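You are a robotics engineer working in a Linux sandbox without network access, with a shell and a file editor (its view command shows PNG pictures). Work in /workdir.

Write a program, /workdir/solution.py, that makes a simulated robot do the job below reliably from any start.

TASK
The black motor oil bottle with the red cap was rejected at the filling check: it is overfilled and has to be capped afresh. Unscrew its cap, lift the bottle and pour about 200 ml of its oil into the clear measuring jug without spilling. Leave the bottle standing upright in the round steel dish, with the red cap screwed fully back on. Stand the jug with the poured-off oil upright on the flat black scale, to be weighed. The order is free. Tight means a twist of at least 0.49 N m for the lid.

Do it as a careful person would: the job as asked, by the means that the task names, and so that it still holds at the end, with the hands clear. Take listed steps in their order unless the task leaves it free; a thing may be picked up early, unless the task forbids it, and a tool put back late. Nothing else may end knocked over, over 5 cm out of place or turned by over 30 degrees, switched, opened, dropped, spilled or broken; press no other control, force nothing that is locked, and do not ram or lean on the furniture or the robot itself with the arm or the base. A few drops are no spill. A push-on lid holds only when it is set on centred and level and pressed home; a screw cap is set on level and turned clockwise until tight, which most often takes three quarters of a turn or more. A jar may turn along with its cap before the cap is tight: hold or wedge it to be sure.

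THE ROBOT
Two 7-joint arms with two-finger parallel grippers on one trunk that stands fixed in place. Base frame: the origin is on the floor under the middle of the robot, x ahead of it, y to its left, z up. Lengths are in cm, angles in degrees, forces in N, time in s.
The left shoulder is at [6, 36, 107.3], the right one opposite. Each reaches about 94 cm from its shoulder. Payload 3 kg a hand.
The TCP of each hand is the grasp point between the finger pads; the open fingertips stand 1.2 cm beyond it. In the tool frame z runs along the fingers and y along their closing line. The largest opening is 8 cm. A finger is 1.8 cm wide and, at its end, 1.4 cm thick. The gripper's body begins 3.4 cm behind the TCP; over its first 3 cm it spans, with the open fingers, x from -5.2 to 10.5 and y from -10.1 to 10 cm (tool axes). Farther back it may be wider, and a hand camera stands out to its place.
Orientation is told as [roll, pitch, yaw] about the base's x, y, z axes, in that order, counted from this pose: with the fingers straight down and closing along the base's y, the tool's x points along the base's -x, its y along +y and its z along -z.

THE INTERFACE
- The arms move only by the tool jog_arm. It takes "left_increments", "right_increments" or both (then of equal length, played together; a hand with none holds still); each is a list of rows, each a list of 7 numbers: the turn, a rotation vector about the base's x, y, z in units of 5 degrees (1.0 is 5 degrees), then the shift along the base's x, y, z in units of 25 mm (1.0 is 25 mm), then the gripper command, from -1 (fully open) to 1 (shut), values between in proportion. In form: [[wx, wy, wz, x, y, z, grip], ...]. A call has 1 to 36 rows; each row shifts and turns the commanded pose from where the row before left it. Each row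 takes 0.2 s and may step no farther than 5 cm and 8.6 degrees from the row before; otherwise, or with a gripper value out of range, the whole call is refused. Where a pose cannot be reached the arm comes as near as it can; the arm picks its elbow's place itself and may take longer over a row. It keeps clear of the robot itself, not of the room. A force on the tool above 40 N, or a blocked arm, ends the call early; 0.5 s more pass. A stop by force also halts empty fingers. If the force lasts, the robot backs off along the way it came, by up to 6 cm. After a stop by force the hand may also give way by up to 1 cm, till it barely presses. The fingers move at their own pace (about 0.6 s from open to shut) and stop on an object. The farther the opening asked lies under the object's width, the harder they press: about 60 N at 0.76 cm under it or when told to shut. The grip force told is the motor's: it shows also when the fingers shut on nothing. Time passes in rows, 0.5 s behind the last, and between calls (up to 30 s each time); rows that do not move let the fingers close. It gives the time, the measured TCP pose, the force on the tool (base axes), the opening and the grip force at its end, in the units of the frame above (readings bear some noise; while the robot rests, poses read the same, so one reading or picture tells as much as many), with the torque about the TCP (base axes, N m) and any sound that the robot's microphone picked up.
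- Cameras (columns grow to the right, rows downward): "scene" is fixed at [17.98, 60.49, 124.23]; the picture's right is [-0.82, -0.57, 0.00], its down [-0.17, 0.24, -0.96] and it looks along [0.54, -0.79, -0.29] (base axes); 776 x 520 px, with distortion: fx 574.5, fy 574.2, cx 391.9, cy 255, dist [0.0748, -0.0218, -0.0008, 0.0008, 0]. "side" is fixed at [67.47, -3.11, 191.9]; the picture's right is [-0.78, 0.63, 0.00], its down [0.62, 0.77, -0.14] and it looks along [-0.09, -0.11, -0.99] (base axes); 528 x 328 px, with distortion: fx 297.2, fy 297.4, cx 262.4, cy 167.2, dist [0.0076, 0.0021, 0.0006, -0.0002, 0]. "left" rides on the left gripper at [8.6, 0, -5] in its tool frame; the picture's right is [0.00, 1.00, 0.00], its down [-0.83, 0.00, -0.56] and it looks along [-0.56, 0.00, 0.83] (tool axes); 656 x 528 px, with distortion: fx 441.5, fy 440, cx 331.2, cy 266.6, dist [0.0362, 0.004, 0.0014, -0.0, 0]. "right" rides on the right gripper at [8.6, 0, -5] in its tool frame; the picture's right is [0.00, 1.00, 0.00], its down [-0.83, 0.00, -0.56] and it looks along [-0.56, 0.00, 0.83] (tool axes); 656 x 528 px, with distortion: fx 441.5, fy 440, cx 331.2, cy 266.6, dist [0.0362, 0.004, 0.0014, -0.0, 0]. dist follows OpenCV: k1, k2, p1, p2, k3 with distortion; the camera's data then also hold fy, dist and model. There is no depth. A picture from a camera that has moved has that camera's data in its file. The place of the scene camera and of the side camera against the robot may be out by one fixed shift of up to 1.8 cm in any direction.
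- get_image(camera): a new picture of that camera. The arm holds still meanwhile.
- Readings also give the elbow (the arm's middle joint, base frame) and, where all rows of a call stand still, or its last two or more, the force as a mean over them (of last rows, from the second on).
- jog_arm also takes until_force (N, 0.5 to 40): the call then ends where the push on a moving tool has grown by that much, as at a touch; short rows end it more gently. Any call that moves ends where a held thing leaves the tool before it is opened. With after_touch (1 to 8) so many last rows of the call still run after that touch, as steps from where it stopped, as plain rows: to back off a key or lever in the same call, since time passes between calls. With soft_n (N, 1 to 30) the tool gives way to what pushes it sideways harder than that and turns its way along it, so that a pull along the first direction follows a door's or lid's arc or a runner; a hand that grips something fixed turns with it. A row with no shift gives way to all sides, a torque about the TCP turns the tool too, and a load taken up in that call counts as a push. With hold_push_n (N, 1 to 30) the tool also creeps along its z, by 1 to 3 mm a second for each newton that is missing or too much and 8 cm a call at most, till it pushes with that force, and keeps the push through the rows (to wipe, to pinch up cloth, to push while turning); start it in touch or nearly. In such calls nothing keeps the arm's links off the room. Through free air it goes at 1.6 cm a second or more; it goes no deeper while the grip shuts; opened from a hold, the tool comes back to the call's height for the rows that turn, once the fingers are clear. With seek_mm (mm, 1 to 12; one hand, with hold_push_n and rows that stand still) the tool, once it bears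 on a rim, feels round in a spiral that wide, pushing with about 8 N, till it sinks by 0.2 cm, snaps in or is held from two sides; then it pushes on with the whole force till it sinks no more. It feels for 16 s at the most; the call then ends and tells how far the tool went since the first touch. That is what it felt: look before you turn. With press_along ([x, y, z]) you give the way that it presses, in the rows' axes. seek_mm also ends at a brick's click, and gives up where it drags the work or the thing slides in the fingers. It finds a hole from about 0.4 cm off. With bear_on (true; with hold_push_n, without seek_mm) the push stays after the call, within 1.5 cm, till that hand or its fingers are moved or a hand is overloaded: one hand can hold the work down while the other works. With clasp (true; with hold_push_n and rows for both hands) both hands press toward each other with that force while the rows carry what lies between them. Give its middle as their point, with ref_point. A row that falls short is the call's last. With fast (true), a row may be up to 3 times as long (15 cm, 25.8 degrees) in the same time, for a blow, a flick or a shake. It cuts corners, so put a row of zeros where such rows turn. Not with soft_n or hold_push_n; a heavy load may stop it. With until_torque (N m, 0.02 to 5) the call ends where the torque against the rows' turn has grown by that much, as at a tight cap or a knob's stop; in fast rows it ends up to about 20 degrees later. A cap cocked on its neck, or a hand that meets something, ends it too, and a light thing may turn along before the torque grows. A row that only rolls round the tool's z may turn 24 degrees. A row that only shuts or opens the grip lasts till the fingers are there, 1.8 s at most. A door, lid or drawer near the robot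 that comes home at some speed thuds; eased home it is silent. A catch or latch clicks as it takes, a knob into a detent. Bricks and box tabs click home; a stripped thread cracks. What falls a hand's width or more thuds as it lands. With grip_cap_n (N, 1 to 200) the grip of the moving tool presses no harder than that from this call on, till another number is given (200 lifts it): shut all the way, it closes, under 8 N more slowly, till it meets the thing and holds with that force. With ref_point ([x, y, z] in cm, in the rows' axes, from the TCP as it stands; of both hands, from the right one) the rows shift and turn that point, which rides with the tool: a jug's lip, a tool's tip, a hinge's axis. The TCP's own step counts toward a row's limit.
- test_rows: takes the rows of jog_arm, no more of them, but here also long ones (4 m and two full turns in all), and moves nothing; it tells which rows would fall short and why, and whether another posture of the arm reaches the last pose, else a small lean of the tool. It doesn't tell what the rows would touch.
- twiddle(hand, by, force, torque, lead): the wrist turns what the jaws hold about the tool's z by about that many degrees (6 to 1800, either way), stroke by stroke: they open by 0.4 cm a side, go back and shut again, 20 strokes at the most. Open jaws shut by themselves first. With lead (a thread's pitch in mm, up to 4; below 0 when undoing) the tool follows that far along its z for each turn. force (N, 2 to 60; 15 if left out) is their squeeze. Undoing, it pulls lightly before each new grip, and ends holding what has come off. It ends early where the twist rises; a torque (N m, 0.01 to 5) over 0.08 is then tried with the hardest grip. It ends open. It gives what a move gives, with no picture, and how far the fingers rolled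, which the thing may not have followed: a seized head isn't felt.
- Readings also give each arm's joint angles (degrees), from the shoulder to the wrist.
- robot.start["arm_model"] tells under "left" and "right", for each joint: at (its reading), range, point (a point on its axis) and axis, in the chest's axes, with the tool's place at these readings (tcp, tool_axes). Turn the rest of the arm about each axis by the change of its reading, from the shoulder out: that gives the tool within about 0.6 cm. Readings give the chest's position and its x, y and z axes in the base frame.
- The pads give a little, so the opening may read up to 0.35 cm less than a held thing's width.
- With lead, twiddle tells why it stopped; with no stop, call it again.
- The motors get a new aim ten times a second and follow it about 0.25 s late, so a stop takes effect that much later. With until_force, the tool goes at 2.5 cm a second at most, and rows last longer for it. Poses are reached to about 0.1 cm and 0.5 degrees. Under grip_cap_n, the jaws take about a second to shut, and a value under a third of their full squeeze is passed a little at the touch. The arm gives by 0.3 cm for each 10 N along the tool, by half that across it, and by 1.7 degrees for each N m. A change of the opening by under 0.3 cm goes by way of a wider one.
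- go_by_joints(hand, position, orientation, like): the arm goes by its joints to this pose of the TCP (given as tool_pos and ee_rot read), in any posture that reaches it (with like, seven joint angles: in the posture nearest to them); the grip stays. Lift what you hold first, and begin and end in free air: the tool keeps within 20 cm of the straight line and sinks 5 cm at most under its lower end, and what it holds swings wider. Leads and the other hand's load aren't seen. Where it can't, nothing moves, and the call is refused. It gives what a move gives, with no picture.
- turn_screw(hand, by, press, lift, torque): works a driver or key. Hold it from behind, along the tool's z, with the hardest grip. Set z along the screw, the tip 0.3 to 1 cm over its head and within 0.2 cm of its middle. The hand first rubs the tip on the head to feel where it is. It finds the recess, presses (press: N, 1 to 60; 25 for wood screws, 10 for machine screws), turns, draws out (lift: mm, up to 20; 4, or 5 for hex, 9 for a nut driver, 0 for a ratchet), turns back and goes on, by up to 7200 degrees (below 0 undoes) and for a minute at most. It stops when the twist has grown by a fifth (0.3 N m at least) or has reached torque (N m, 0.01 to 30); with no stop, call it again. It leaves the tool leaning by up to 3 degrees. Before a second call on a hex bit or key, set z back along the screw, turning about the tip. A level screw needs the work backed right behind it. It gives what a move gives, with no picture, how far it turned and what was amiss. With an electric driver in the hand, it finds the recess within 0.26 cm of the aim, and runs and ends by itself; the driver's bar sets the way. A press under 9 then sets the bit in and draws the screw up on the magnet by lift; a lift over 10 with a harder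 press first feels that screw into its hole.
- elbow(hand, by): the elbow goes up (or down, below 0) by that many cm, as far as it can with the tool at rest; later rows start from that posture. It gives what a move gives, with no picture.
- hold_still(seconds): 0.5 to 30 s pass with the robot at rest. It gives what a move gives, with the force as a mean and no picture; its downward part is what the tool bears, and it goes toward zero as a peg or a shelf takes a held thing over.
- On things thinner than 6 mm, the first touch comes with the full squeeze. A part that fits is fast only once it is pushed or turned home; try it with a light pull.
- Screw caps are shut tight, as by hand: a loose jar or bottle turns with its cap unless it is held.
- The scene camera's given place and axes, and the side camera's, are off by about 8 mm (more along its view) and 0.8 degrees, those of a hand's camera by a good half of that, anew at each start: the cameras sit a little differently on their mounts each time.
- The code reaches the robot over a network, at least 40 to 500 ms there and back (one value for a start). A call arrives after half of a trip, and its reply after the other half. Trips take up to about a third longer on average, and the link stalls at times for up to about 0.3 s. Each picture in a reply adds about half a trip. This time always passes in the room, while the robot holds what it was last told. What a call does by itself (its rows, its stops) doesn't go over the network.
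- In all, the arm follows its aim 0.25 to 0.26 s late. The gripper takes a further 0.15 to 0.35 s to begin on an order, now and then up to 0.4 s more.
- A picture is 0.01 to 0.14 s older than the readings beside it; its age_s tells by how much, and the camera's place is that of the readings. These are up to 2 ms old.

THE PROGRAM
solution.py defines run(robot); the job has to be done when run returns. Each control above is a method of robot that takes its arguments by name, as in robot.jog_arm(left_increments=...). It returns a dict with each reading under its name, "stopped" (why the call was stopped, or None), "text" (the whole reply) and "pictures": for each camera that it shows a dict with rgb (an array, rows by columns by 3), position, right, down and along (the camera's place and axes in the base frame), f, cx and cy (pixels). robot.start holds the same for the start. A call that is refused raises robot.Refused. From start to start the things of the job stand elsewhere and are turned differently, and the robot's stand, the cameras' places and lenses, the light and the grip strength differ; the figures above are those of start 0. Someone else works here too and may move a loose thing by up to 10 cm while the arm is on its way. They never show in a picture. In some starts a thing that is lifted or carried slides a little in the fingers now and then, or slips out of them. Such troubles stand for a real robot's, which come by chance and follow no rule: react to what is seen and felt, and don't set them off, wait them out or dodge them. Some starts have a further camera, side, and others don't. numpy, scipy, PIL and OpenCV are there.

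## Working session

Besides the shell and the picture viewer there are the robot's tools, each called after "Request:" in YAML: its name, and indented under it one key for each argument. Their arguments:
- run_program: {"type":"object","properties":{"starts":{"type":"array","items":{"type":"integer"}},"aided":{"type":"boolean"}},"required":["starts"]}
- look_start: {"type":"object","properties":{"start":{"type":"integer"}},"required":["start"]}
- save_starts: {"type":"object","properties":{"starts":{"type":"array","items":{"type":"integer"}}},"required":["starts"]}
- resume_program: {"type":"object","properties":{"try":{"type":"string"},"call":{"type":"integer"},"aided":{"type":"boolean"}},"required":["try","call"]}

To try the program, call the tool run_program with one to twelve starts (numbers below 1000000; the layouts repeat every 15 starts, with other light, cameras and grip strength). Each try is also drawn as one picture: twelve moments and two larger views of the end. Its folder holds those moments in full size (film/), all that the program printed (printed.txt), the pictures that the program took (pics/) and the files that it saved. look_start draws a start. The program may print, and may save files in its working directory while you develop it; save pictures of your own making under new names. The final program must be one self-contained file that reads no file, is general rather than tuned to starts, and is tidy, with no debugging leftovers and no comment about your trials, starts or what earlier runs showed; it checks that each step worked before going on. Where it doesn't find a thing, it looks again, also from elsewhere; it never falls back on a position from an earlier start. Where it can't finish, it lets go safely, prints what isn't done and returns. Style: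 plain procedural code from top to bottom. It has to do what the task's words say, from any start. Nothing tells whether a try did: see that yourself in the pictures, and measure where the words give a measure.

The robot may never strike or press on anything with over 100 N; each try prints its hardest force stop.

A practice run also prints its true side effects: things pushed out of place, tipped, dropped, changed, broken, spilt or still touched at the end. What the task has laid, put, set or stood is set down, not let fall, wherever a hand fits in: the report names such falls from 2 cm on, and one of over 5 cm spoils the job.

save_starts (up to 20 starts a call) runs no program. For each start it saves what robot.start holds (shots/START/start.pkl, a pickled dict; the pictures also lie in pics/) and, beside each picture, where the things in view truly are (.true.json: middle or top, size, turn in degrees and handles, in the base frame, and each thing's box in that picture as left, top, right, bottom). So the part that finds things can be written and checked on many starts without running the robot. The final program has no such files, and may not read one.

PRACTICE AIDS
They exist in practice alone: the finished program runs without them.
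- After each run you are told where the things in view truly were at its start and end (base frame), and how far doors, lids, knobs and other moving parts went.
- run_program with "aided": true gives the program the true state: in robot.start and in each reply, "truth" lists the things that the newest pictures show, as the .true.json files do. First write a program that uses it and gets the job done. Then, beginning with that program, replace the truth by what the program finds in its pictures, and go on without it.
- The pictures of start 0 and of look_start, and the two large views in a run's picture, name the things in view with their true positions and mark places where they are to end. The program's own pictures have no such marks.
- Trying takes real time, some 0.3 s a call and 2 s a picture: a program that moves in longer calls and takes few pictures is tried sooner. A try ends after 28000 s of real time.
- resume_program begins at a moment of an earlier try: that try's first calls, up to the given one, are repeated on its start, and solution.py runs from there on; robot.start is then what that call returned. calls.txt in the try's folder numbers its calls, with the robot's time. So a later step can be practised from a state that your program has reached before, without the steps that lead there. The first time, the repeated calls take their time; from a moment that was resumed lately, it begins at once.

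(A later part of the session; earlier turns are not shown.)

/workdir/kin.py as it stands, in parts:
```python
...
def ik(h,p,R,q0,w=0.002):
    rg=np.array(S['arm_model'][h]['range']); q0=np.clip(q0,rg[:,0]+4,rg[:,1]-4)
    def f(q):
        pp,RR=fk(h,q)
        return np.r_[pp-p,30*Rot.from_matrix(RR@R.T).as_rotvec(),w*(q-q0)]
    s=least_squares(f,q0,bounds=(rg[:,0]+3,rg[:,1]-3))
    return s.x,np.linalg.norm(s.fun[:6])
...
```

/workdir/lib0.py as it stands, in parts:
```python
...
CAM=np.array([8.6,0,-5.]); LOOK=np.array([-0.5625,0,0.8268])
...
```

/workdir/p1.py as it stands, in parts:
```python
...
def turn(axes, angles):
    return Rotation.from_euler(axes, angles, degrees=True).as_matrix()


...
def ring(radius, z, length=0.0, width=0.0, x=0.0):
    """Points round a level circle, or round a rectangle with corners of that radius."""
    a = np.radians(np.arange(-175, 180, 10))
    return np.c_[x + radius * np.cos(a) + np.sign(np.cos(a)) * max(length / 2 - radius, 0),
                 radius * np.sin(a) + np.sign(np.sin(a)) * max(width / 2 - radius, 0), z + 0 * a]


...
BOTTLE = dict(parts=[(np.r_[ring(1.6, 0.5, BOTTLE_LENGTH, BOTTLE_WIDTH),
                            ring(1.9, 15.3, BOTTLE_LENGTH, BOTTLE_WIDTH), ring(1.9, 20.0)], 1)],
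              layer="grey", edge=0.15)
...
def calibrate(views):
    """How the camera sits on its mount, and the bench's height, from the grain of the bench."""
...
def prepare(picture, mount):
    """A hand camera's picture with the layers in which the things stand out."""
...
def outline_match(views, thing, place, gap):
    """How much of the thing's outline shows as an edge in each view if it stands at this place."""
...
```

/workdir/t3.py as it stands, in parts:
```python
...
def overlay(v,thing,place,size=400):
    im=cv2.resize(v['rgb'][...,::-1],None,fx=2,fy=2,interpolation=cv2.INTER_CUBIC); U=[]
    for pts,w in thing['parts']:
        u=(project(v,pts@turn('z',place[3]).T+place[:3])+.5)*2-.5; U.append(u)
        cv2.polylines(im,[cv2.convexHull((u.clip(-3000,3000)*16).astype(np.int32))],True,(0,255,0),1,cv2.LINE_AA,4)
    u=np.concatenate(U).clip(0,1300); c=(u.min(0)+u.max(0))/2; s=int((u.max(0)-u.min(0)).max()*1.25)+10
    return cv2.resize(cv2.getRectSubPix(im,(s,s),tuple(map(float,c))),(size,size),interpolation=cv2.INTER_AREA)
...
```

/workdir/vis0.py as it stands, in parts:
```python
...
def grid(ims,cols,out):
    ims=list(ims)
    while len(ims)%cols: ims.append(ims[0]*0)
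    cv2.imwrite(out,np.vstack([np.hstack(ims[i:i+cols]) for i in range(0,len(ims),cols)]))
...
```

```bash
cd /workdir && ls shots/0 shots/0/* | head -30; cat runs/007_start0/printed.txt | head -120; python - <<'E'
import pickle
S=pickle.load(open('shots/0/start.pkl','rb'))
print(S.keys()); print(S['arm_model']['left']['range'],S['arm_model']['right']['range'])
for s in range(20):
    S=pickle.load(open(f'shots/{s}/start.pkl','rb')); print(s,S['left_tool_pos'],S['left_ee_rot'],S['right_tool_pos'],S['right_ee_rot'],S['chest position'],list(S['pictures']))
E
```

```text
shots/0/start.pkl

shots/0:
pics
start.pkl

shots/0/pics:
000_left.json
000_left.png
000_left.true.json
000_right.json
000_right.png
000_right.true.json
000_scene.json
000_scene.png
000_scene.true.json
000_side.json
000_side.png
000_side.true.json
CLOCK start 1 372.3
noise 0.5 0.16994893023755367
CLOCK noise 13 380.9
noise 1 0.12533258224755248
CLOCK noise 23 390.3
noise 2 0.11347723707128814
CLOCK noise 35 400.6
CLOCK grip 45 407.6
STOP left stopped in row 5 (left hand): the force on the tool changed by as much as was asked; the commanded pose now lies on the row's line, as far along as the tool got
touch [69.7, 2.01, 105.45] [-0.3, 0.1, 80.0] [0.4, 0.6, 0.0] [0.03, -0.03, 0.01] 3.78 55.5
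seek [69.86, 2.01, 103.94] [0.0, -0.2, 80.1] [0.0, 0.7, 1.0] [0.01, 0.0, 0.01] 3.78 55.8
   >> ['the left tool went since the first touch: [0.18, 0.01, -1.53]', 'stopped in row 5 (left hand): it sank and bears again, or is held from two sides; the commanded pose is now the measured one']
CLOCK seek 78 418.8
turn [69.87, 1.96, 103.65] [-0.1, -0.2, -169.6] [-1.0, 1.3, 0.4] [-0.04, 0.01, -0.26] 3.78 56.0
    [66.31, 1.96, 91.78] [-130.5, 89.6, 49.9] [-0.5, 0.1, 0.2] [0.07, -0.04, 0.31] 5.58 60.0
   >> ['stopped in row 31 (left hand): the torque grew by the amount asked; the commanded pose is now the measured one']
CLOCK turn 104 425.5
t0 [69.9, 1.97, 103.65] [0.0, -0.2, -170.0] [-1.4, -0.5, -0.1] [-0.01, -0.02, -0.1] 3.78 56.3
       [0.03, 0.01, 0.1] [-130.5, 89.7, 49.6] 5.58 None
t1 [69.92, 1.91, 103.65] [-0.1, -0.2, -170.5] [-1.3, 0.4, 0.0] [-0.04, -0.01, 0.13] 3.78 56.0
       [-0.04, -0.03, -0.09] [-127.2, 89.6, 52.5] 5.58 None
t2 [69.93, 1.91, 103.66] [0.0, -0.2, -171.5] [-2.3, -0.5, -0.5] [-0.03, 0.03, 0.39] 3.78 56.0
       [-0.06, 0.02, -0.29] [-129.1, 89.7, 50.2] 5.58 None
t3 [69.89, 1.95, 103.66] [0.1, -0.2, -172.3] [-0.3, -2.0, 1.6] [-0.03, -0.04, 0.4] 3.78 56.1
       [-0.08, 0.02, -0.3] [-155.8, 89.7, 23.6] 5.58 None
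t4 [69.88, 1.93, 103.65] [0.1, -0.1, -173.4] [-1.3, -1.9, 3.2] [0.05, 0.0, 0.43] 3.78 56.0
       [-0.06, 0.04, -0.38] [-147.7, 89.7, 31.6] 5.58 None
t5 [69.88, 1.92, 103.65] [0.1, -0.2, -174.2] [-0.2, -1.3, 0.9] [-0.01, -0.02, 0.46] 3.78 56.1
       [-0.04, 0.01, -0.37] [-145.6, 89.7, 33.7] 5.58 None
t6 [69.88, 1.91, 103.65] [0.0, -0.2, -175.4] [-0.4, -1.3, 2.9] [-0.02, 0.02, 0.52] 3.78 56.4
       [-0.03, 0.0, -0.37] [-141.4, 89.7, 37.8] 5.58 None
t7 [69.88, 1.91, 103.65] [0.1, -0.1, -176.0] [-1.0, -1.4, 2.5] [0.03, -0.04, 0.55] 3.78 55.6
       [-0.04, -0.05, -0.41] [-141.5, 89.7, 37.7] 5.58 None
t8 [69.88, 1.91, 103.65] [0.0, -0.1, -177.0] [-0.4, -1.3, 2.6] [-0.02, 0.05, 0.55] 3.78 56.2
       [-0.02, -0.01, -0.45] [-142.2, 89.7, 36.9] 5.58 None
t9 [69.88, 1.92, 103.64] [0.0, -0.2, -178.0] [-0.8, -1.1, 0.0] [0.02, -0.02, 0.64] 3.78 56.0
       [-0.06, 0.0, -0.47] [-142.6, 89.7, 36.4] 5.58 None
t10 [69.91, 1.93, 103.64] [0.1, -0.2, -179.0] [-2.3, -1.2, 0.5] [-0.05, 0.04, 0.62] 3.78 56.6
       [-0.07, 0.04, -0.5] [-138.7, 89.8, 40.3] 5.58 None
t11 [69.93, 1.94, 103.65] [0.1, -0.3, -179.9] [-1.9, -1.3, 0.0] [-0.01, -0.01, 0.67] 3.78 56.3
       [-0.05, 0.09, -0.54] [-132.8, 89.8, 46.2] 5.58 None
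t12 [69.91, 1.92, 103.64] [0.0, -0.2, 179.3] [-1.7, -1.4, -0.6] [0.04, -0.1, 0.71] 3.78 56.2
       [-0.08, 0.02, -0.58] [-138.7, 89.7, 40.3] 5.58 None
t13 [69.93, 1.92, 103.64] [0.0, -0.3, 178.4] [-2.7, -1.9, 0.3] [-0.01, 0.0, 0.73] 3.78 56.0
       [-0.05, 0.03, -0.6] [-132.8, 89.8, 46.1] 5.58 None
t14 [69.91, 1.89, 103.64] [0.0, -0.2, 177.1] [-1.8, -0.8, -0.4] [-0.01, -0.05, 0.75] 3.78 56.1
       [0.01, 0.01, -0.67] [-137.2, 89.7, 41.5] 5.58 None
t15 [69.89, 1.94, 103.64] [0.2, -0.2, 176.5] [-1.5, -2.2, -0.4] [-0.07, 0.01, 0.81] 3.78 55.9
       [-0.08, 0.03, -0.7] [-166.3, 89.8, 12.4] 5.58 None
   T {'name': 'motor oil bottle', 'centre': [69.9, 1.9, 93.0], 'yaw': -1.0, 'tilt': 0, 'foot_top_z': [81.8, 104.1]}
   T {'name': 'lid', 'centre': [69.9, 1.9, 103.4], 'yaw': -3.0, 'tilt': 0, 'foot_top_z': [102.3, 104.5]}
CLOCK tight 141 437.9
   T {'name': 'motor oil bottle', 'centre': [70.0, 1.7, 93.0], 'yaw': -1.0, 'tilt': 1, 'foot_top_z': [81.8, 104.2]}
   T {'name': 'lid', 'centre': [69.9, 1.4, 103.4], 'yaw': -3.0, 'tilt': 2, 'foot_top_z': [102.2, 104.6]}
   T {'name': 'motor oil bottle', 'centre': [69.9, 2.0, 92.9], 'yaw': 0.0, 'tilt': 0, 'foot_top_z': [81.8, 104.1]}
   T {'name': 'lid', 'centre': [69.9, 2.0, 103.4], 'yaw': -2.0, 'tilt': 0, 'foot_top_z': [102.3, 104.5]}
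capgrip [69.98, 2.08, 103.32] [-0.3, 0.1, -90.1] [-0.3, 0.0, -0.1] [0.02, 0.02, -0.01] 3.9 60.3
[ 0.06  0.03 -6.22]
   T {'name': 'motor oil bottle', 'centre': [69.7, 1.8, 97.5], 'yaw': 0.0, 'tilt': 0, 'foot_top_z': [86.4, 108.7]}
   T {'name': 'lid', 'centre': [69.7, 1.8, 107.9], 'yaw': -2.0, 'tilt': 0, 'foot_top_z': [106.8, 109.1]}
   T {'name': 'motor oil bottle', 'centre': [73.5, 19.4, 97.5], 'yaw': -1.0, 'tilt': 0, 'foot_top_z': [86.4, 108.7]}
   T {'name': 'lid', 'centre': [73.5, 19.4, 108.0], 'yaw': -2.0, 'tilt': 0, 'foot_top_z': [106.9, 109.1]}
CLOCK overdish 177 457.4
STOP left stopped in row 11 (left hand): the force on the tool changed by as much as was asked; the commanded pose now lies on the row's line, as far along as the tool got
down [73.41, 19.59, 102.96] [-0.4, -0.1, -89.7] [-1.0, 0.3, -4.9] [0.0, 0.01, -0.03] 3.9 59.7
   T {'name': 'motor oil bottle', 'centre': [73.4, 19.4, 92.6], 'yaw': 0.0, 'tilt': 0, 'foot_top_z': [81.4, 103.7]}
   T {'name': 'lid', 'centre': [73.4, 19.5, 103.0], 'yaw': -2.0, 'tilt': 0, 'foot_top_z': [101.9, 104.1]}
   T {'name': 'motor oil bottle', 'centre': [73.4, 19.4, 92.5], 'yaw': 0.0, 'tilt': 0, 'foot_top_z': [81.4, 103.7]}
   T {'name': 'lid', 'centre': [73.4, 19.4, 103.0], 'yaw': -2.0, 'tilt': 0, 'foot_top_z': [101.9, 104.1]}
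CLOCK indish 191 467.0
CLOCK joints 193 470.9
over t 477.5 right [64.63, -38.4, 114.11] [0.2, 22.1, 169.7] F [-0.6, 0.0, -0.3] M [-0.03, 0.01, -0.01] op 7.97 0.0 q [7.8, -6.4, -9.3, 122.5, -6.7, 42.1, -167.1] None
   T {'name': 'measuring jug', 'centre': [70.3, -41.0, 87.2], 'yaw': -106.0, 'tilt': 0, 'foot_top_z': [80.0, 94.5]}
[ 0.08210802 -0.02354409 -0.9963453 ]
   T {'name': 'measuring jug', 'centre': [70.3, -41.0, 87.2], 'yaw': -106.0, 'tilt': 0, 'foot_top_z': [80.0, 94.5]}
at rim [65.36, -37.98, 93.07] [-5.1, 0.2, 73.9] [0.5, -0.3, 0.9] [0.0, -0.04, 0.01] 3.57 0.2
pinched [65.34, -37.98, 93.05] [-4.8, 0.2, 73.9] [-0.2, -0.6, -0.2] [0.05, 0.17, 0.02] 0.46 60.0
   T {'name': 'measuring jug', 'centre': [70.5, -41.0, 87.3], 'yaw': -105.0, 'tilt': 1, 'foot_top_z': [80.0, 94.6]}
CLOCK pinch 208 485.8
[ 0.03 -0.13 -3.73]
lifted [65.01, -38.12, 96.84] [-5.0, 0.1, 73.9] [0.1, 0.1, -3.2] [0.06, 0.21, -0.03] 0.46 59.7
   T {'name': 'measuring jug', 'centre': [70.2, -41.1, 91.1], 'yaw': -105.0, 'tilt': 1, 'foot_top_z': [83.8, 98.4]}
   T {'name': 'measuring jug', 'centre': [72.7, -1.3, 91.7], 'yaw': -59.0, 'tilt': 1, 'foot_top_z': [84.3, 99.1]}
STOP right stopped in row 14 (right hand): the force on the tool changed by as much as was asked; the commanded pose now lies on the row's line, as far along as the tool got
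down [66.84, -2.96, 94.85] [-5.2, 0.0, 120.1] [0.4, 0.5, -2.8] [-0.13, 0.15, 0.01] 0.46 60.1
   T {'name': 'measuring jug', 'centre': [72.6, -1.3, 89.1], 'yaw': -59.0, 'tilt': 1, 'foot_top_z': [81.8, 96.5]}
   T {'name': 'measuring jug', 'centre': [72.6, -1.2, 89.0], 'yaw': -59.0, 'tilt': 0, 'foot_top_z': [81.8, 96.3]}
CLOCK end 238 503.8
dict_keys(['stopped', 'text', 'time_s', 'left_tool_pos', 'left_ee_rot', 'left_contact_force', 'left_moment', 'left_opening', 'left_grasp_force', 'left_joint angles', 'left_elbow', 'right_tool_pos', 'right_ee_rot', 'right_contact_force', 'right_moment', 'right_opening', 'right_grasp_force', 'right_joint angles', 'right_elbow', 'chest position', 'chest axes', 'pictures', 'arm_model'])
[[-164.0, 164.0], [-99.0, 99.0], [-164.0, 164.0], [6.0, 174.0], [-164.0, 164.0], [-33.0, 179.0], [-209.0, 119.0]] [[-164.0, 164.0], [-99.0, 99.0], [-164.0, 164.0], [6.0, 174.0], [-164.0, 164.0], [-33.0, 179.0], [-209.0, 119.0]]
0 [55.54, 20.68, 117.64] [0.0, 0.0, 0.0] [48.53, -29.58, 124.62] [0.0, 0.0, 0.0] [-0.01, 0.01, 107.3] ['scene', 'right', 'left', 'side']
1 [55.26, 21.08, 118.14] [0.0, 0.0, 0.0] [49.12, -23.34, 118.03] [0.0, 0.0, 0.0] [0.01, -0.01, 107.29] ['scene', 'right', 'left', 'side']
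2 [46.71, 13.1, 124.41] [0.0, 0.0, 0.0] [57.43, -20.87, 124.97] [0.0, 0.0, 0.0] [0.0, -0.0, 107.29] ['scene', 'right', 'left', 'side']
3 [51.68, 25.95, 122.14] [0.0, 0.0, 0.0] [52.07, -17.95, 125.21] [0.0, 0.0, 0.0] [-0.0, -0.02, 107.31] ['scene', 'right', 'left']
4 [50.08, 23.97, 127.55] [0.0, 0.0, 0.0] [57.54, -23.22, 127.27] [0.0, 0.0, 0.0] [-0.0, 0.01, 107.3] ['scene', 'right', 'left', 'side']
5 [59.8, 20.64, 119.76] [0.0, 0.0, 0.0] [55.81, -26.01, 120.47] [0.0, 0.0, 0.0] [-0.0, -0.01, 107.3] ['scene', 'right', 'left', 'side']
6 [55.03, 28.66, 122.97] [0.0, 0.0, 0.0] [60.16, -22.61, 128.46] [0.0, 0.0, 0.0] [-0.0, -0.02, 107.32] ['scene', 'right', 'left', 'side']
7 [54.79, 9.42, 119.44] [0.0, 0.0, 0.0] [52.98, -36.01, 117.85] [0.0, 0.0, 0.0] [-0.0, -0.01, 107.29] ['scene', 'right', 'left', 'side']
8 [47.23, 11.02, 121.81] [0.0, 0.0, 0.0] [46.22, -24.95, 118.74] [0.0, 0.0, 0.0] [0.02, -0.01, 107.31] ['scene', 'right', 'left', 'side']
9 [59.38, 17.42, 127.83] [0.0, 0.0, 0.0] [57.16, -37.11, 126.87] [0.0, 0.0, 0.0] [0.02, 0.01, 107.3] ['scene', 'right', 'left', 'side']
10 [52.39, 25.17, 122.81] [0.0, 0.0, 0.0] [54.06, -26.26, 119.95] [0.0, 0.0, 0.0] [-0.01, 0.01, 107.31] ['scene', 'right', 'left', 'side']
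11 [55.19, 16.3, 120.55] [0.0, 0.0, 0.0] [46.71, -24.22, 125.33] [0.0, 0.0, 0.0] [0.01, 0.01, 107.3] ['scene', 'right', 'left', 'side']
12 [61.57, 31.54, 128.37] [0.0, 0.0, 0.0] [58.67, -25.53, 125.16] [0.0, 0.0, 0.0] [0.0, -0.0, 107.3] ['scene', 'right', 'left', 'side']
13 [57.23, 21.53, 123.21] [0.0, 0.0, 0.0] [60.45, -21.65, 126.73] [0.0, 0.0, 0.0] [0.01, 0.0, 107.28] ['scene', 'right', 'left']
14 [47.43, 10.22, 125.59] [0.0, 0.0, 0.0] [46.18, -27.17, 120.97] [0.0, 0.0, 0.0] [-0.03, 0.01, 107.3] ['scene', 'right', 'left', 'side']
15 [64.14, 22.68, 125.28] [0.0, 0.0, 0.0] [55.08, -35.95, 127.0] [0.0, 0.0, 0.0] [-0.01, 0.0, 107.3] ['scene', 'right', 'left', 'side']
16 [58.57, 18.56, 122.94] [0.0, 0.0, 0.0] [64.86, -22.99, 119.19] [0.0, 0.0, 0.0] [0.01, 0.02, 107.3] ['scene', 'right', 'left', 'side']
17 [61.48, 28.51, 122.67] [0.0, 0.0, 0.0] [48.38, -27.8, 123.33] [0.0, 0.0, 0.0] [-0.0, 0.01, 107.3] ['scene', 'right', 'left', 'side']
18 [48.76, 18.91, 118.56] [0.0, 0.0, 0.0] [45.96, -15.54, 127.22] [0.0, 0.0, 0.0] [-0.01, -0.0, 107.3] ['scene', 'right', 'left', 'side']
19 [57.64, 17.79, 125.72] [0.0, 0.0, 0.0] [53.42, -27.72, 120.0] [0.0, 0.0, 0.0] [-0.01, -0.02, 107.3] ['scene', 'right', 'left', 'side']
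```

```bash
cd /workdir && cat > t4.py <<'E'
from t3 import *
V=pickle.load(open('runs/002_start0/views.pkl','rb')); V6=pickle.load(open('runs/006_start0/views.pkl','rb')); V7=pickle.load(open('runs/007_start0/views.pkl','rb'))
print([(v[0],v[1]) for v in V]); print([(v[0],v[1]) for v in V6]); print([(v[0],v[1]) for v in V7])
sel=[v for v in V if v[0] in('cap0','cap1','cap2','cap3','side0','side1')]+[v for v in V6 if v[0] in ('neckside',)]+[v for v in V7 if v[0] in('indish','overdish')]
grid([v[2]['rgb'][...,::-1] for v in sel],3,'v/a.png')
E
python t4.py
```

```text
[('start', 'right'), ('start', 'left'), ('jug0', 'right'), ('jug1', 'right'), ('jug2', 'right'), ('jug3', 'right'), ('jug4', 'right'), ('dish0', 'left'), ('dish1', 'left'), ('dish2', 'left'), ('dish3', 'left'), ('cap0', 'left'), ('cap1', 'left'), ('cap2', 'left'), ('cap3', 'left'), ('side0', 'right'), ('side1', 'right'), ('side2', 'right')]
[('jugside', 'right'), ('neckside', 'right'), ('display', 'right'), ('neck', 'left'), ('neck', 'left'), ('neck', 'left'), ('neck', 'left'), ('', 'left'), ('', 'left'), ('', 'left'), ('', 'scene')]
[('', 'left'), ('', 'left'), ('capped', 'left'), ('carry', 'left'), ('overdish', 'left'), ('', 'left'), ('indish', 'left'), ('jugover', 'right'), ('prepinch', 'right'), ('pinched', 'right'), ('lifted', 'right'), ('overscale', 'right'), ('', 'right'), ('end', 'right')]
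```

View /workdir/v/a.png

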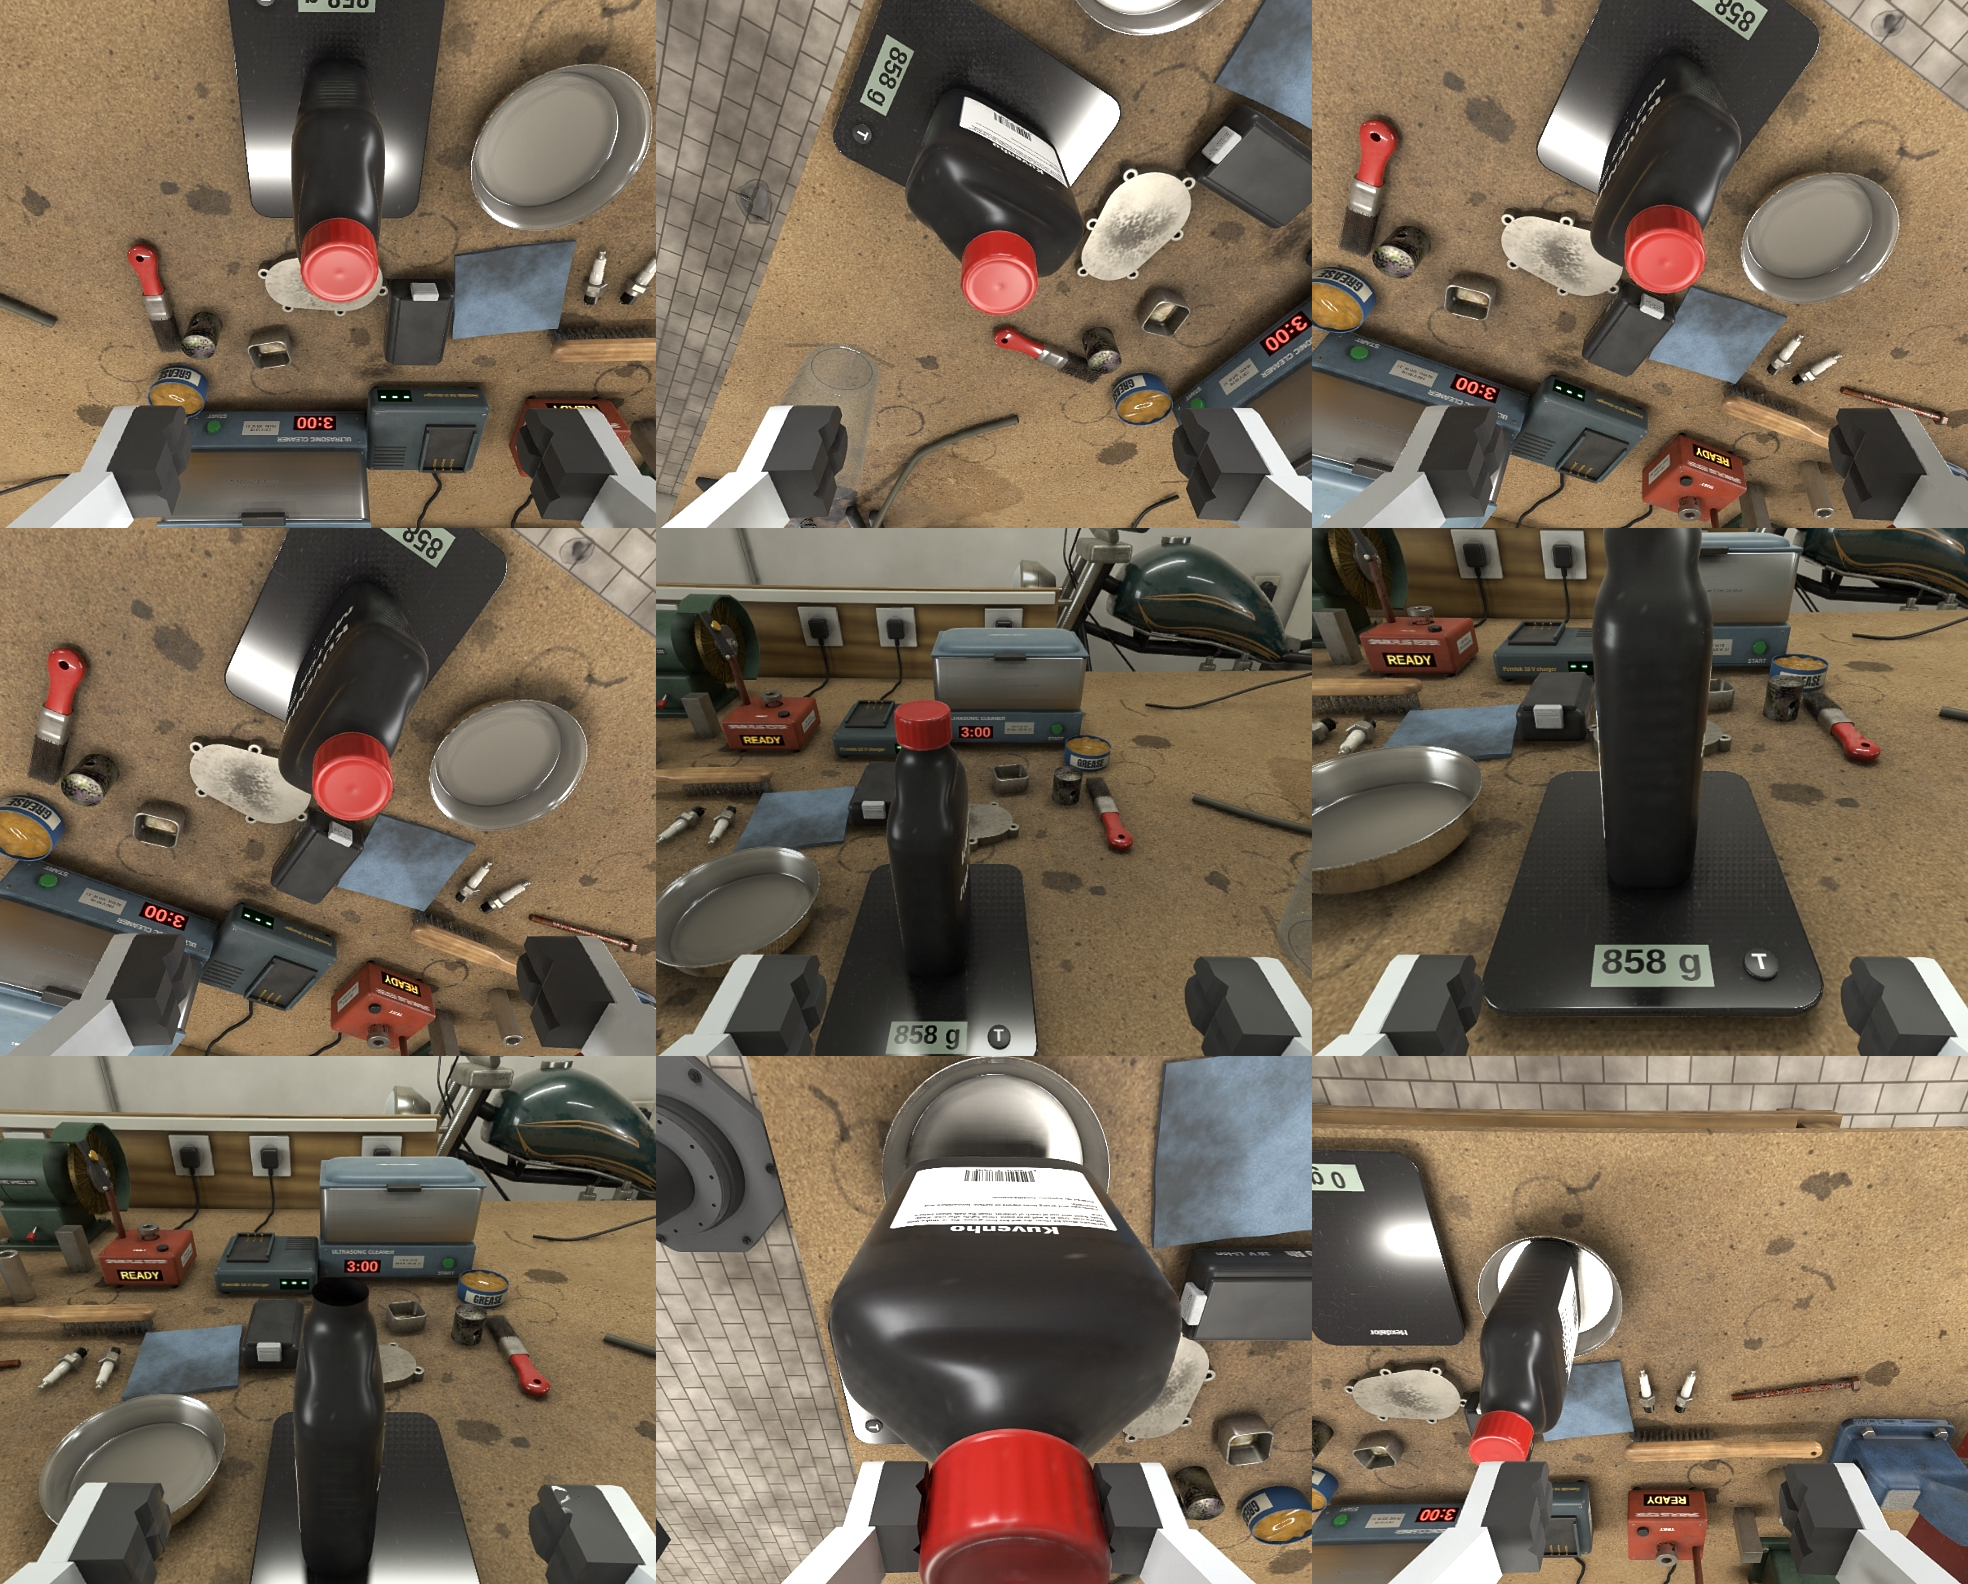

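```bash
cd /workdir && cat > t4.py <<'E'
from t3 import *
V=pickle.load(open('runs/002_start0/views.pkl','rb')); V7=pickle.load(open('runs/007_start0/views.pkl','rb'))
M={}
for h in('right','left'):
    P=[prepare(v[2],np.zeros(6)) for v in V if v[1]==h and not v[0].startswith('side')]
    M[h]=calibrate(P)[0]
pickle.dump(M,open('M0.pkl','wb'))
D={v[0]+v[1][0]:prepare(v[2],M[v[1]]) for v in V if v[1] in M}
def model(x):
    return dict(BOTTLE,parts=[(np.r_[ring(x[0],0.5,x[1],x[2]),ring(x[3],x[4],x[5],x[6]),ring(x[7],x[8],x[9],x[10]),ring(1.9,20.2)],1)])
keys=['cap0l','cap1l','cap2l','cap3l','side0r','side1r','startl','startr','dish0l','dish1l','dish2l','jug0r','jug1r','jug2r']
vs=[D[k] for k in keys]; pl=np.array([72,0,81.8,0])
x=np.array([1.6,11.7,5.8,1.9,13.5,11.7,5.8,2,16,9.5,5.4])
for gap in (.4,.2,.12):
    x=minimize(lambda x:-outline_match(vs,model(x),pl,gap).sum(),x,method='Powell',options=dict(xtol=.02,ftol=1e-3,direc=np.eye(11)*.3)).x
    print(x,outline_match(vs,model(x),pl,gap))
grid([overlay(v,model(x),pl,380) for v in vs[:10]],5,'v/a.png')
for k in keys: print(k,np.array([outline_match([D[k]],model(x),np.r_[pl[:3],y],.3).sum() for y in range(-90,90,10)]))
E
python t4.py
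```

```text
[ 2.43 11.99  6.44  3.58 13.64 11.1   5.8   0.27 16.01 10.49  3.46] [-0.07  0.25  0.13  0.13  0.01  0.14  0.32  0.08  0.13  0.04  0.05  0.    0.    0.  ]
[ 2.5  11.86  5.91  3.4  13.66 11.19  5.8   0.11 15.86 10.7   3.3 ] [-0.04  0.2   0.12  0.13  0.    0.12  0.26  0.05  0.08  0.04  0.03  0.    0.    0.  ]
[ 2.76 11.86  5.92  3.28 13.76 11.4   6.21  0.19 15.76 10.7   3.44] [-0.05  0.13  0.1   0.1   0.01  0.11  0.2   0.04  0.06  0.02  0.03  0.    0.    0.  ]
cap0l [ 0.06  0.06  0.03  0.07  0.06  0.   -0.    0.03 -0.09 -0.16 -0.06 -0.01  0.    0.    0.    0.05  0.08  0.06]
cap1l [-0.01 -0.   -0.02  0.   -0.03 -0.02  0.03  0.09  0.15  0.24  0.14  0.09  0.08  0.05  0.01  0.01 -0.01 -0.01]
cap2l [ 0.01 -0.   -0.01 -0.04 -0.03 -0.04 -0.05 -0.02  0.08  0.11  0.05 -0.02 -0.04 -0.01 -0.01 -0.03 -0.01 -0.01]
cap3l [ 0.01  0.   -0.01 -0.04 -0.03 -0.04 -0.06 -0.02  0.08  0.12  0.05 -0.01 -0.04 -0.02 -0.02 -0.03 -0.02 -0.01]
side0r [-0.   -0.   -0.01 -0.   -0.01 -0.02 -0.03 -0.02 -0.02  0.01  0.1   0.09  0.06 -0.    0.    0.    0.   -0.  ]
side1r [-0.02 -0.01 -0.01 -0.02  0.01  0.01 -0.02 -0.05 -0.05  0.1   0.11  0.05 -0.02 -0.03 -0.01 -0.   -0.01 -0.01]
startl [0.05 0.03 0.03 0.06 0.05 0.01 0.   0.05 0.15 0.31 0.12 0.04 0.03 0.02 0.02 0.02 0.02 0.02]
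startr [ 0.03  0.02  0.02  0.01  0.    0.01  0.01  0.01  0.03  0.06  0.03 -0.    0.01  0.02 -0.03 -0.   -0.01  0.01]
dish0l [ 0.01  0.01 -0.    0.    0.02  0.02  0.05  0.06  0.1   0.12  0.09  0.08  0.08  0.07  0.05  0.02  0.01  0.03]
dish1l [-0.05 -0.03 -0.   -0.   -0.   -0.02 -0.03 -0.    0.01  0.04  0.01  0.    0.    0.01  0.   -0.01 -0.   -0.02]
dish2l [-0.    0.   -0.   -0.    0.01  0.01  0.01  0.02  0.03  0.04  0.03  0.02  0.01  0.   -0.   -0.01  0.   -0.  ]
jug0r [-0. -0. -0.  0.  0.  0.  0.  0.  0.  0.  0. -0.  0.  0.  0.  0.  0.  0.]
jug1r [0. 0. 0. 0. 0. 0. 0. 0. 0. 0. 0. 0. 0. 0. 0. 0. 0. 0.]
jug2r [0. 0. 0. 0. 0. 0. 0. 0. 0. 0. 0. 0. 0. 0. 0. 0. 0. 0.]
```

View /workdir/v/a.png

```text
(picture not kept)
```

```bash
cd /workdir; df -h /workdir | tail -1; ls runs/007_start0 runs/007_start0/pics | head -40; cat runs/007_start0/pics/*left.json | head -40; grep -n "tw \|>>" runs/003_start0/printed.txt | head -20; grep -n "^W" runs/005_start0/printed.txt; ls runs/005_start0
```

```text
/dev/vda        252G  1.6G   80G   2% /
runs/007_start0:
calls.txt
film
film.png
pics
printed.txt
solution.py
views.pkl

runs/007_start0/pics:
145_right.json
145_right.png
191_left.json
191_left.png
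193_left.json
193_left.png
199_left.json
199_left.png
205_left.json
205_left.png
208_left.json
208_left.png
211_left.json
211_left.png
216_left.json
216_left.png
221_right.json
221_right.png
224_right.json
224_right.png
227_right.json
227_right.png
230_right.json
230_right.png
233_right.json
233_right.png
235_right.json
235_right.png
239_right.json
239_right.png
{"position": [78.51, 1.42, 108.66], "right": [-0.0606, -0.9981, 0.0024], "down": [-0.8233, 0.0514, 0.5654], "along": [-0.5645, 0.0322, -0.8248], "f": 441.5, "cx": 331.2, "cy": 266.6, "fy": 440.0, "dist": [0.0362, 0.004, 0.0014, -0.0, 0], "model": "radial", "age_s": 0.109}{"position": [78.66, 1.52, 108.64], "right": [-0.0819, -0.9967, 0.002], "down": [-0.8222, 0.0686, 0.5651], "along": [-0.5633, 0.0447, -0.8251], "f": 441.5, "cx": 331.2, "cy": 266.6, "fy": 440.0, "dist": [0.0362, 0.004, 0.0014, -0.0, 0], "model": "radial", "age_s": 0.095}{"position": [69.96, 10.46, 113.59], "right": [0.9999, -0.0011, 0.0156], "down": [-0.0094, -0.8363, 0.548], "along": [0.0125, -0.5481, -0.8363], "f": 441.5, "cx": 331.2, "cy": 266.6, "fy": 440.0, "dist": [0.0362, 0.004, 0.0014, -0.0, 0], "model": "radial", "age_s": 0.097}{"position": [69.64, 10.5, 112.99], "right": [1.0, 0.005, 0.001], "down": [0.0035, -0.8278, 0.5609], "along": [0.0037, -0.5609, -0.8278], "f": 441.5, "cx": 331.2, "cy": 266.6, "fy": 440.0, "dist": [0.0362, 0.004, 0.0014, -0.0, 0], "model": "radial", "age_s": 0.1}{"position": [73.58, 28.17, 113.02], "right": [1.0, -0.0041, 0.0007], "down": [-0.0038, -0.8281, 0.5607], "along": [-0.0016, -0.5607, -0.8281], "f": 441.5, "cx": 331.2, "cy": 266.6, "fy": 440.0, "dist": [0.0362, 0.004, 0.0014, -0.0, 0], "model": "radial", "age_s": 0.102}{"position": [73.42, 28.22, 107.99], "right": [1.0, 0.0054, -0.007], "down": [0.0083, -0.8259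, 0.5637], "along": [-0.0027, -0.5638, -0.8259], "f": 441.5, "cx": 331.2, "cy": 266.6, "fy": 440.0, "dist": [0.0362, 0.004, 0.0014, -0.0, 0], "model": "radial", "age_s": 0.09}{"position": [49.6, 29.71, 123.44], "right": [0.0011, 1.0, 0.0035], "down": [0.8286, -0.0029, 0.5599], "along": [0.5599, 0.0022, -0.8286], "f": 441.5, "cx": 331.2, "cy": 266.6, "fy": 440.0, "dist": [0.0362, 0.004, 0.0014, -0.0, 0], "model": "radial", "age_s": 0.092}3:   >> ["right joints allow a turn about the tool's z of: [170.0, -230.0]"]
5:   >> ["right joints allow a turn about the tool's z of: [170.0, -230.0]"]
20:   >> ["right joints allow a turn about the tool's z of: [170.0, -210.0]", "stopped in row 11 (right hand): the force on the tool changed by as much as was asked; the commanded pose now lies on the row's line, as far along as the tool got"]
29:   >> ["left joints allow a turn about the tool's z of: [250.0, -90.0]"]
35:tw t 67.6 left [70.1, 1.96, 104.61] [0.0, -0.4, 93.2] F [-1.3, -0.3, 0.0] M [-0.03, 0.02, -0.02] op 3.88 35.4 q [34.1, 34.8, -8.6, 72.4, 4.7, 73.4, 118.9] it has come off its thread and is still held
36:tw t 67.6 right [67.1, 1.99, 91.92] [-141.8, 90.0, 38.1] F [-0.2, 0.6, -7.1] M [-0.01, 0.39, 0.0] op 5.6 60.1 q [45.7, 36.7, -5.6, 110.3, -132.7, 63.8, -21.2] it has come off its thread and is still held
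37:   >> ['fingers rolled: -251.0', 'strokes: 3', 'stopped: it has come off its thread and is still held']
3:W 78.0 [np.float64(-8.15), np.float64(-8.14), np.float64(-7.95), np.float64(-8.12)]
6:W 79.5 [np.float64(-7.86), np.float64(-7.62), np.float64(-7.58), np.float64(-7.45)]
9:W 81.0 [np.float64(-7.22), np.float64(-6.94), np.float64(-6.92), np.float64(-6.87)]
12:W 82.5 [np.float64(-6.71), np.float64(-6.4), np.float64(-6.08), np.float64(-6.04)]
15:W [-0.01 -0.03 -6.11]
calls.txt
film.png
printed.txt
solution.py
```

```bash
cd /workdir && cat > t5.py <<'E'
from kin import *
from p1 import turn
np.set_printoptions(precision=1,suppress=True,linewidth=150)
DOWN=np.diag([-1.,1,-1]); CAM=np.array([8.6,0,-5.]); LOOK=np.array([-0.5625,0,0.8268])
def vp(T,d,yaw,tilt):
    R=turn('yz',[34.2-tilt,yaw])@DOWN
    return np.array(T)-d*R@LOOK-R@CAM,R
for h,L in (('right',[((74,-36,80),52,-45,24),((73,-32,80),52,10,20),((74,-18,80),52,60,26),((70,-30,80),50,120,14),((68,-34,80),50,175,8)]),
            ('left',[((74,38,80),52,45,24),((73,26,80),52,-10,20),((76,4,80),56,-60,26),((70,4,80),54,-120,14),((68,24,80),52,-175,8)])):
    q=np.array([3,-10,5,110,2,80,7.])
    for a in L:
        p,R=vp(*a); q[6]=(-a[2] if h=='right' else a[2]); q,e=ik(h,p,R,q); print(h,a,p,'cam',p+R@CAM,q,round(e,2))
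for z in (93,97,103.5,108,112):
    for d in (70,72,74,76,78,80,82):
        q,e=ik('right',np.array([6+d,-36,z]),DOWN,np.array([3,20,5,60,2,80,7.])); print(z,d,round(e,2),round(q[3]),end=' | ')
    print()
E
python t5.py
```

```text
right ((74, -36, 80), 52, -45, 24) [ 64.4 -26.4 121. ] cam [ 59.  -21.  127.5] [ 2.4 10.3  4.7 83.9  7.2 92.2 51.9] 0.0
right ((73, -32, 80), 52, 10, 20) [ 62.5 -33.9 121.9] cam [ 55.5 -35.1 128.9] [  1.4  11.6   1.7  79.5  -2.1 103.   -7.1] 0.0
right ((74, -18, 80), 52, 60, 26) [ 66.5 -31.  120.6] cam [ 62.6 -37.8 126.7] [  4.6  12.2   2.8  82.1  -7.1  90.7 -52.5] 0.0
right ((70, -30, 80), 50, 120, 14) [ 72.9 -35.  120.8] cam [ 76.1 -40.5 128.5] [   5.7   14.5    0.1   82.7  -19.1   75.1 -110.5] 0.0
right ((68, -34, 80), 50, 175, 8) [ 69.5 -34.1 121.2] cam [ 75.  -34.6 129.5] [   4.3   -1.6   -1.9  108.3   -4.5   47.4 -170.4] 0.0
left ((74, 38, 80), 52, 45, 24) [ 64.4  28.4 121. ] cam [ 59.   23.  127.5] [ 1.2  9.9  3.9 84.4  7.2 92.3 50. ] 0.0
left ((73, 26, 80), 52, -10, 20) [ 62.5  27.9 121.9] cam [ 55.5  29.1 128.9] [  4.9  13.    4.1  77.6  -1.2 103.6  -1.1] 0.0
left ((76, 4, 80), 56, -60, 26) [ 67.6  18.5 124.1] cam [ 63.7  25.3 130.3] [ 14.7  23.7   4.5  59.7  -7.4 102.8 -42.3] 0.0
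left ((70, 4, 80), 54, -120, 14) [ 73.4   9.8 124.7] cam [ 76.5  15.3 132.4] [  34.4   46.3  -22.4   26.8   -4.   104.6 -102.1] 0.49
left ((68, 24, 80), 52, -175, 8) [ 69.7  24.2 123.2] cam [ 75.2  24.6 131.5] [  34.6    1.1  -22.7  101.9   -8.8   52.2 -159.1] 0.0
93 70 0.0 89 | 93 72 0.0 83 | 93 74 0.0 76 | 93 76 0.0 67 | 93 78 0.0 57 | 93 80 0.0 40 | 93 82 1.26 27 | 
97 70 0.0 88 | 97 72 0.0 81 | 97 74 0.0 74 | 97 76 0.0 65 | 97 78 0.0 54 | 97 80 0.02 29 | 97 82 1.62 27 | 
103.5 70 0.0 83 | 103.5 72 0.0 76 | 103.5 74 0.0 68 | 103.5 76 0.0 58 | 103.5 78 0.0 43 | 103.5 80 1.0 27 | 103.5 82 2.57 27 | 
108 70 0.0 78 | 108 72 0.0 71 | 108 74 0.0 62 | 108 76 0.0 50 | 108 78 0.4 27 | 108 80 1.93 27 | 108 82 3.48 27 | 
112 70 0.0 73 | 112 72 0.0 64 | 112 74 0.0 54 | 112 76 0.01 33 | 112 78 1.42 27 | 112 80 2.93 27 | 112 82 4.45 27 | 
```

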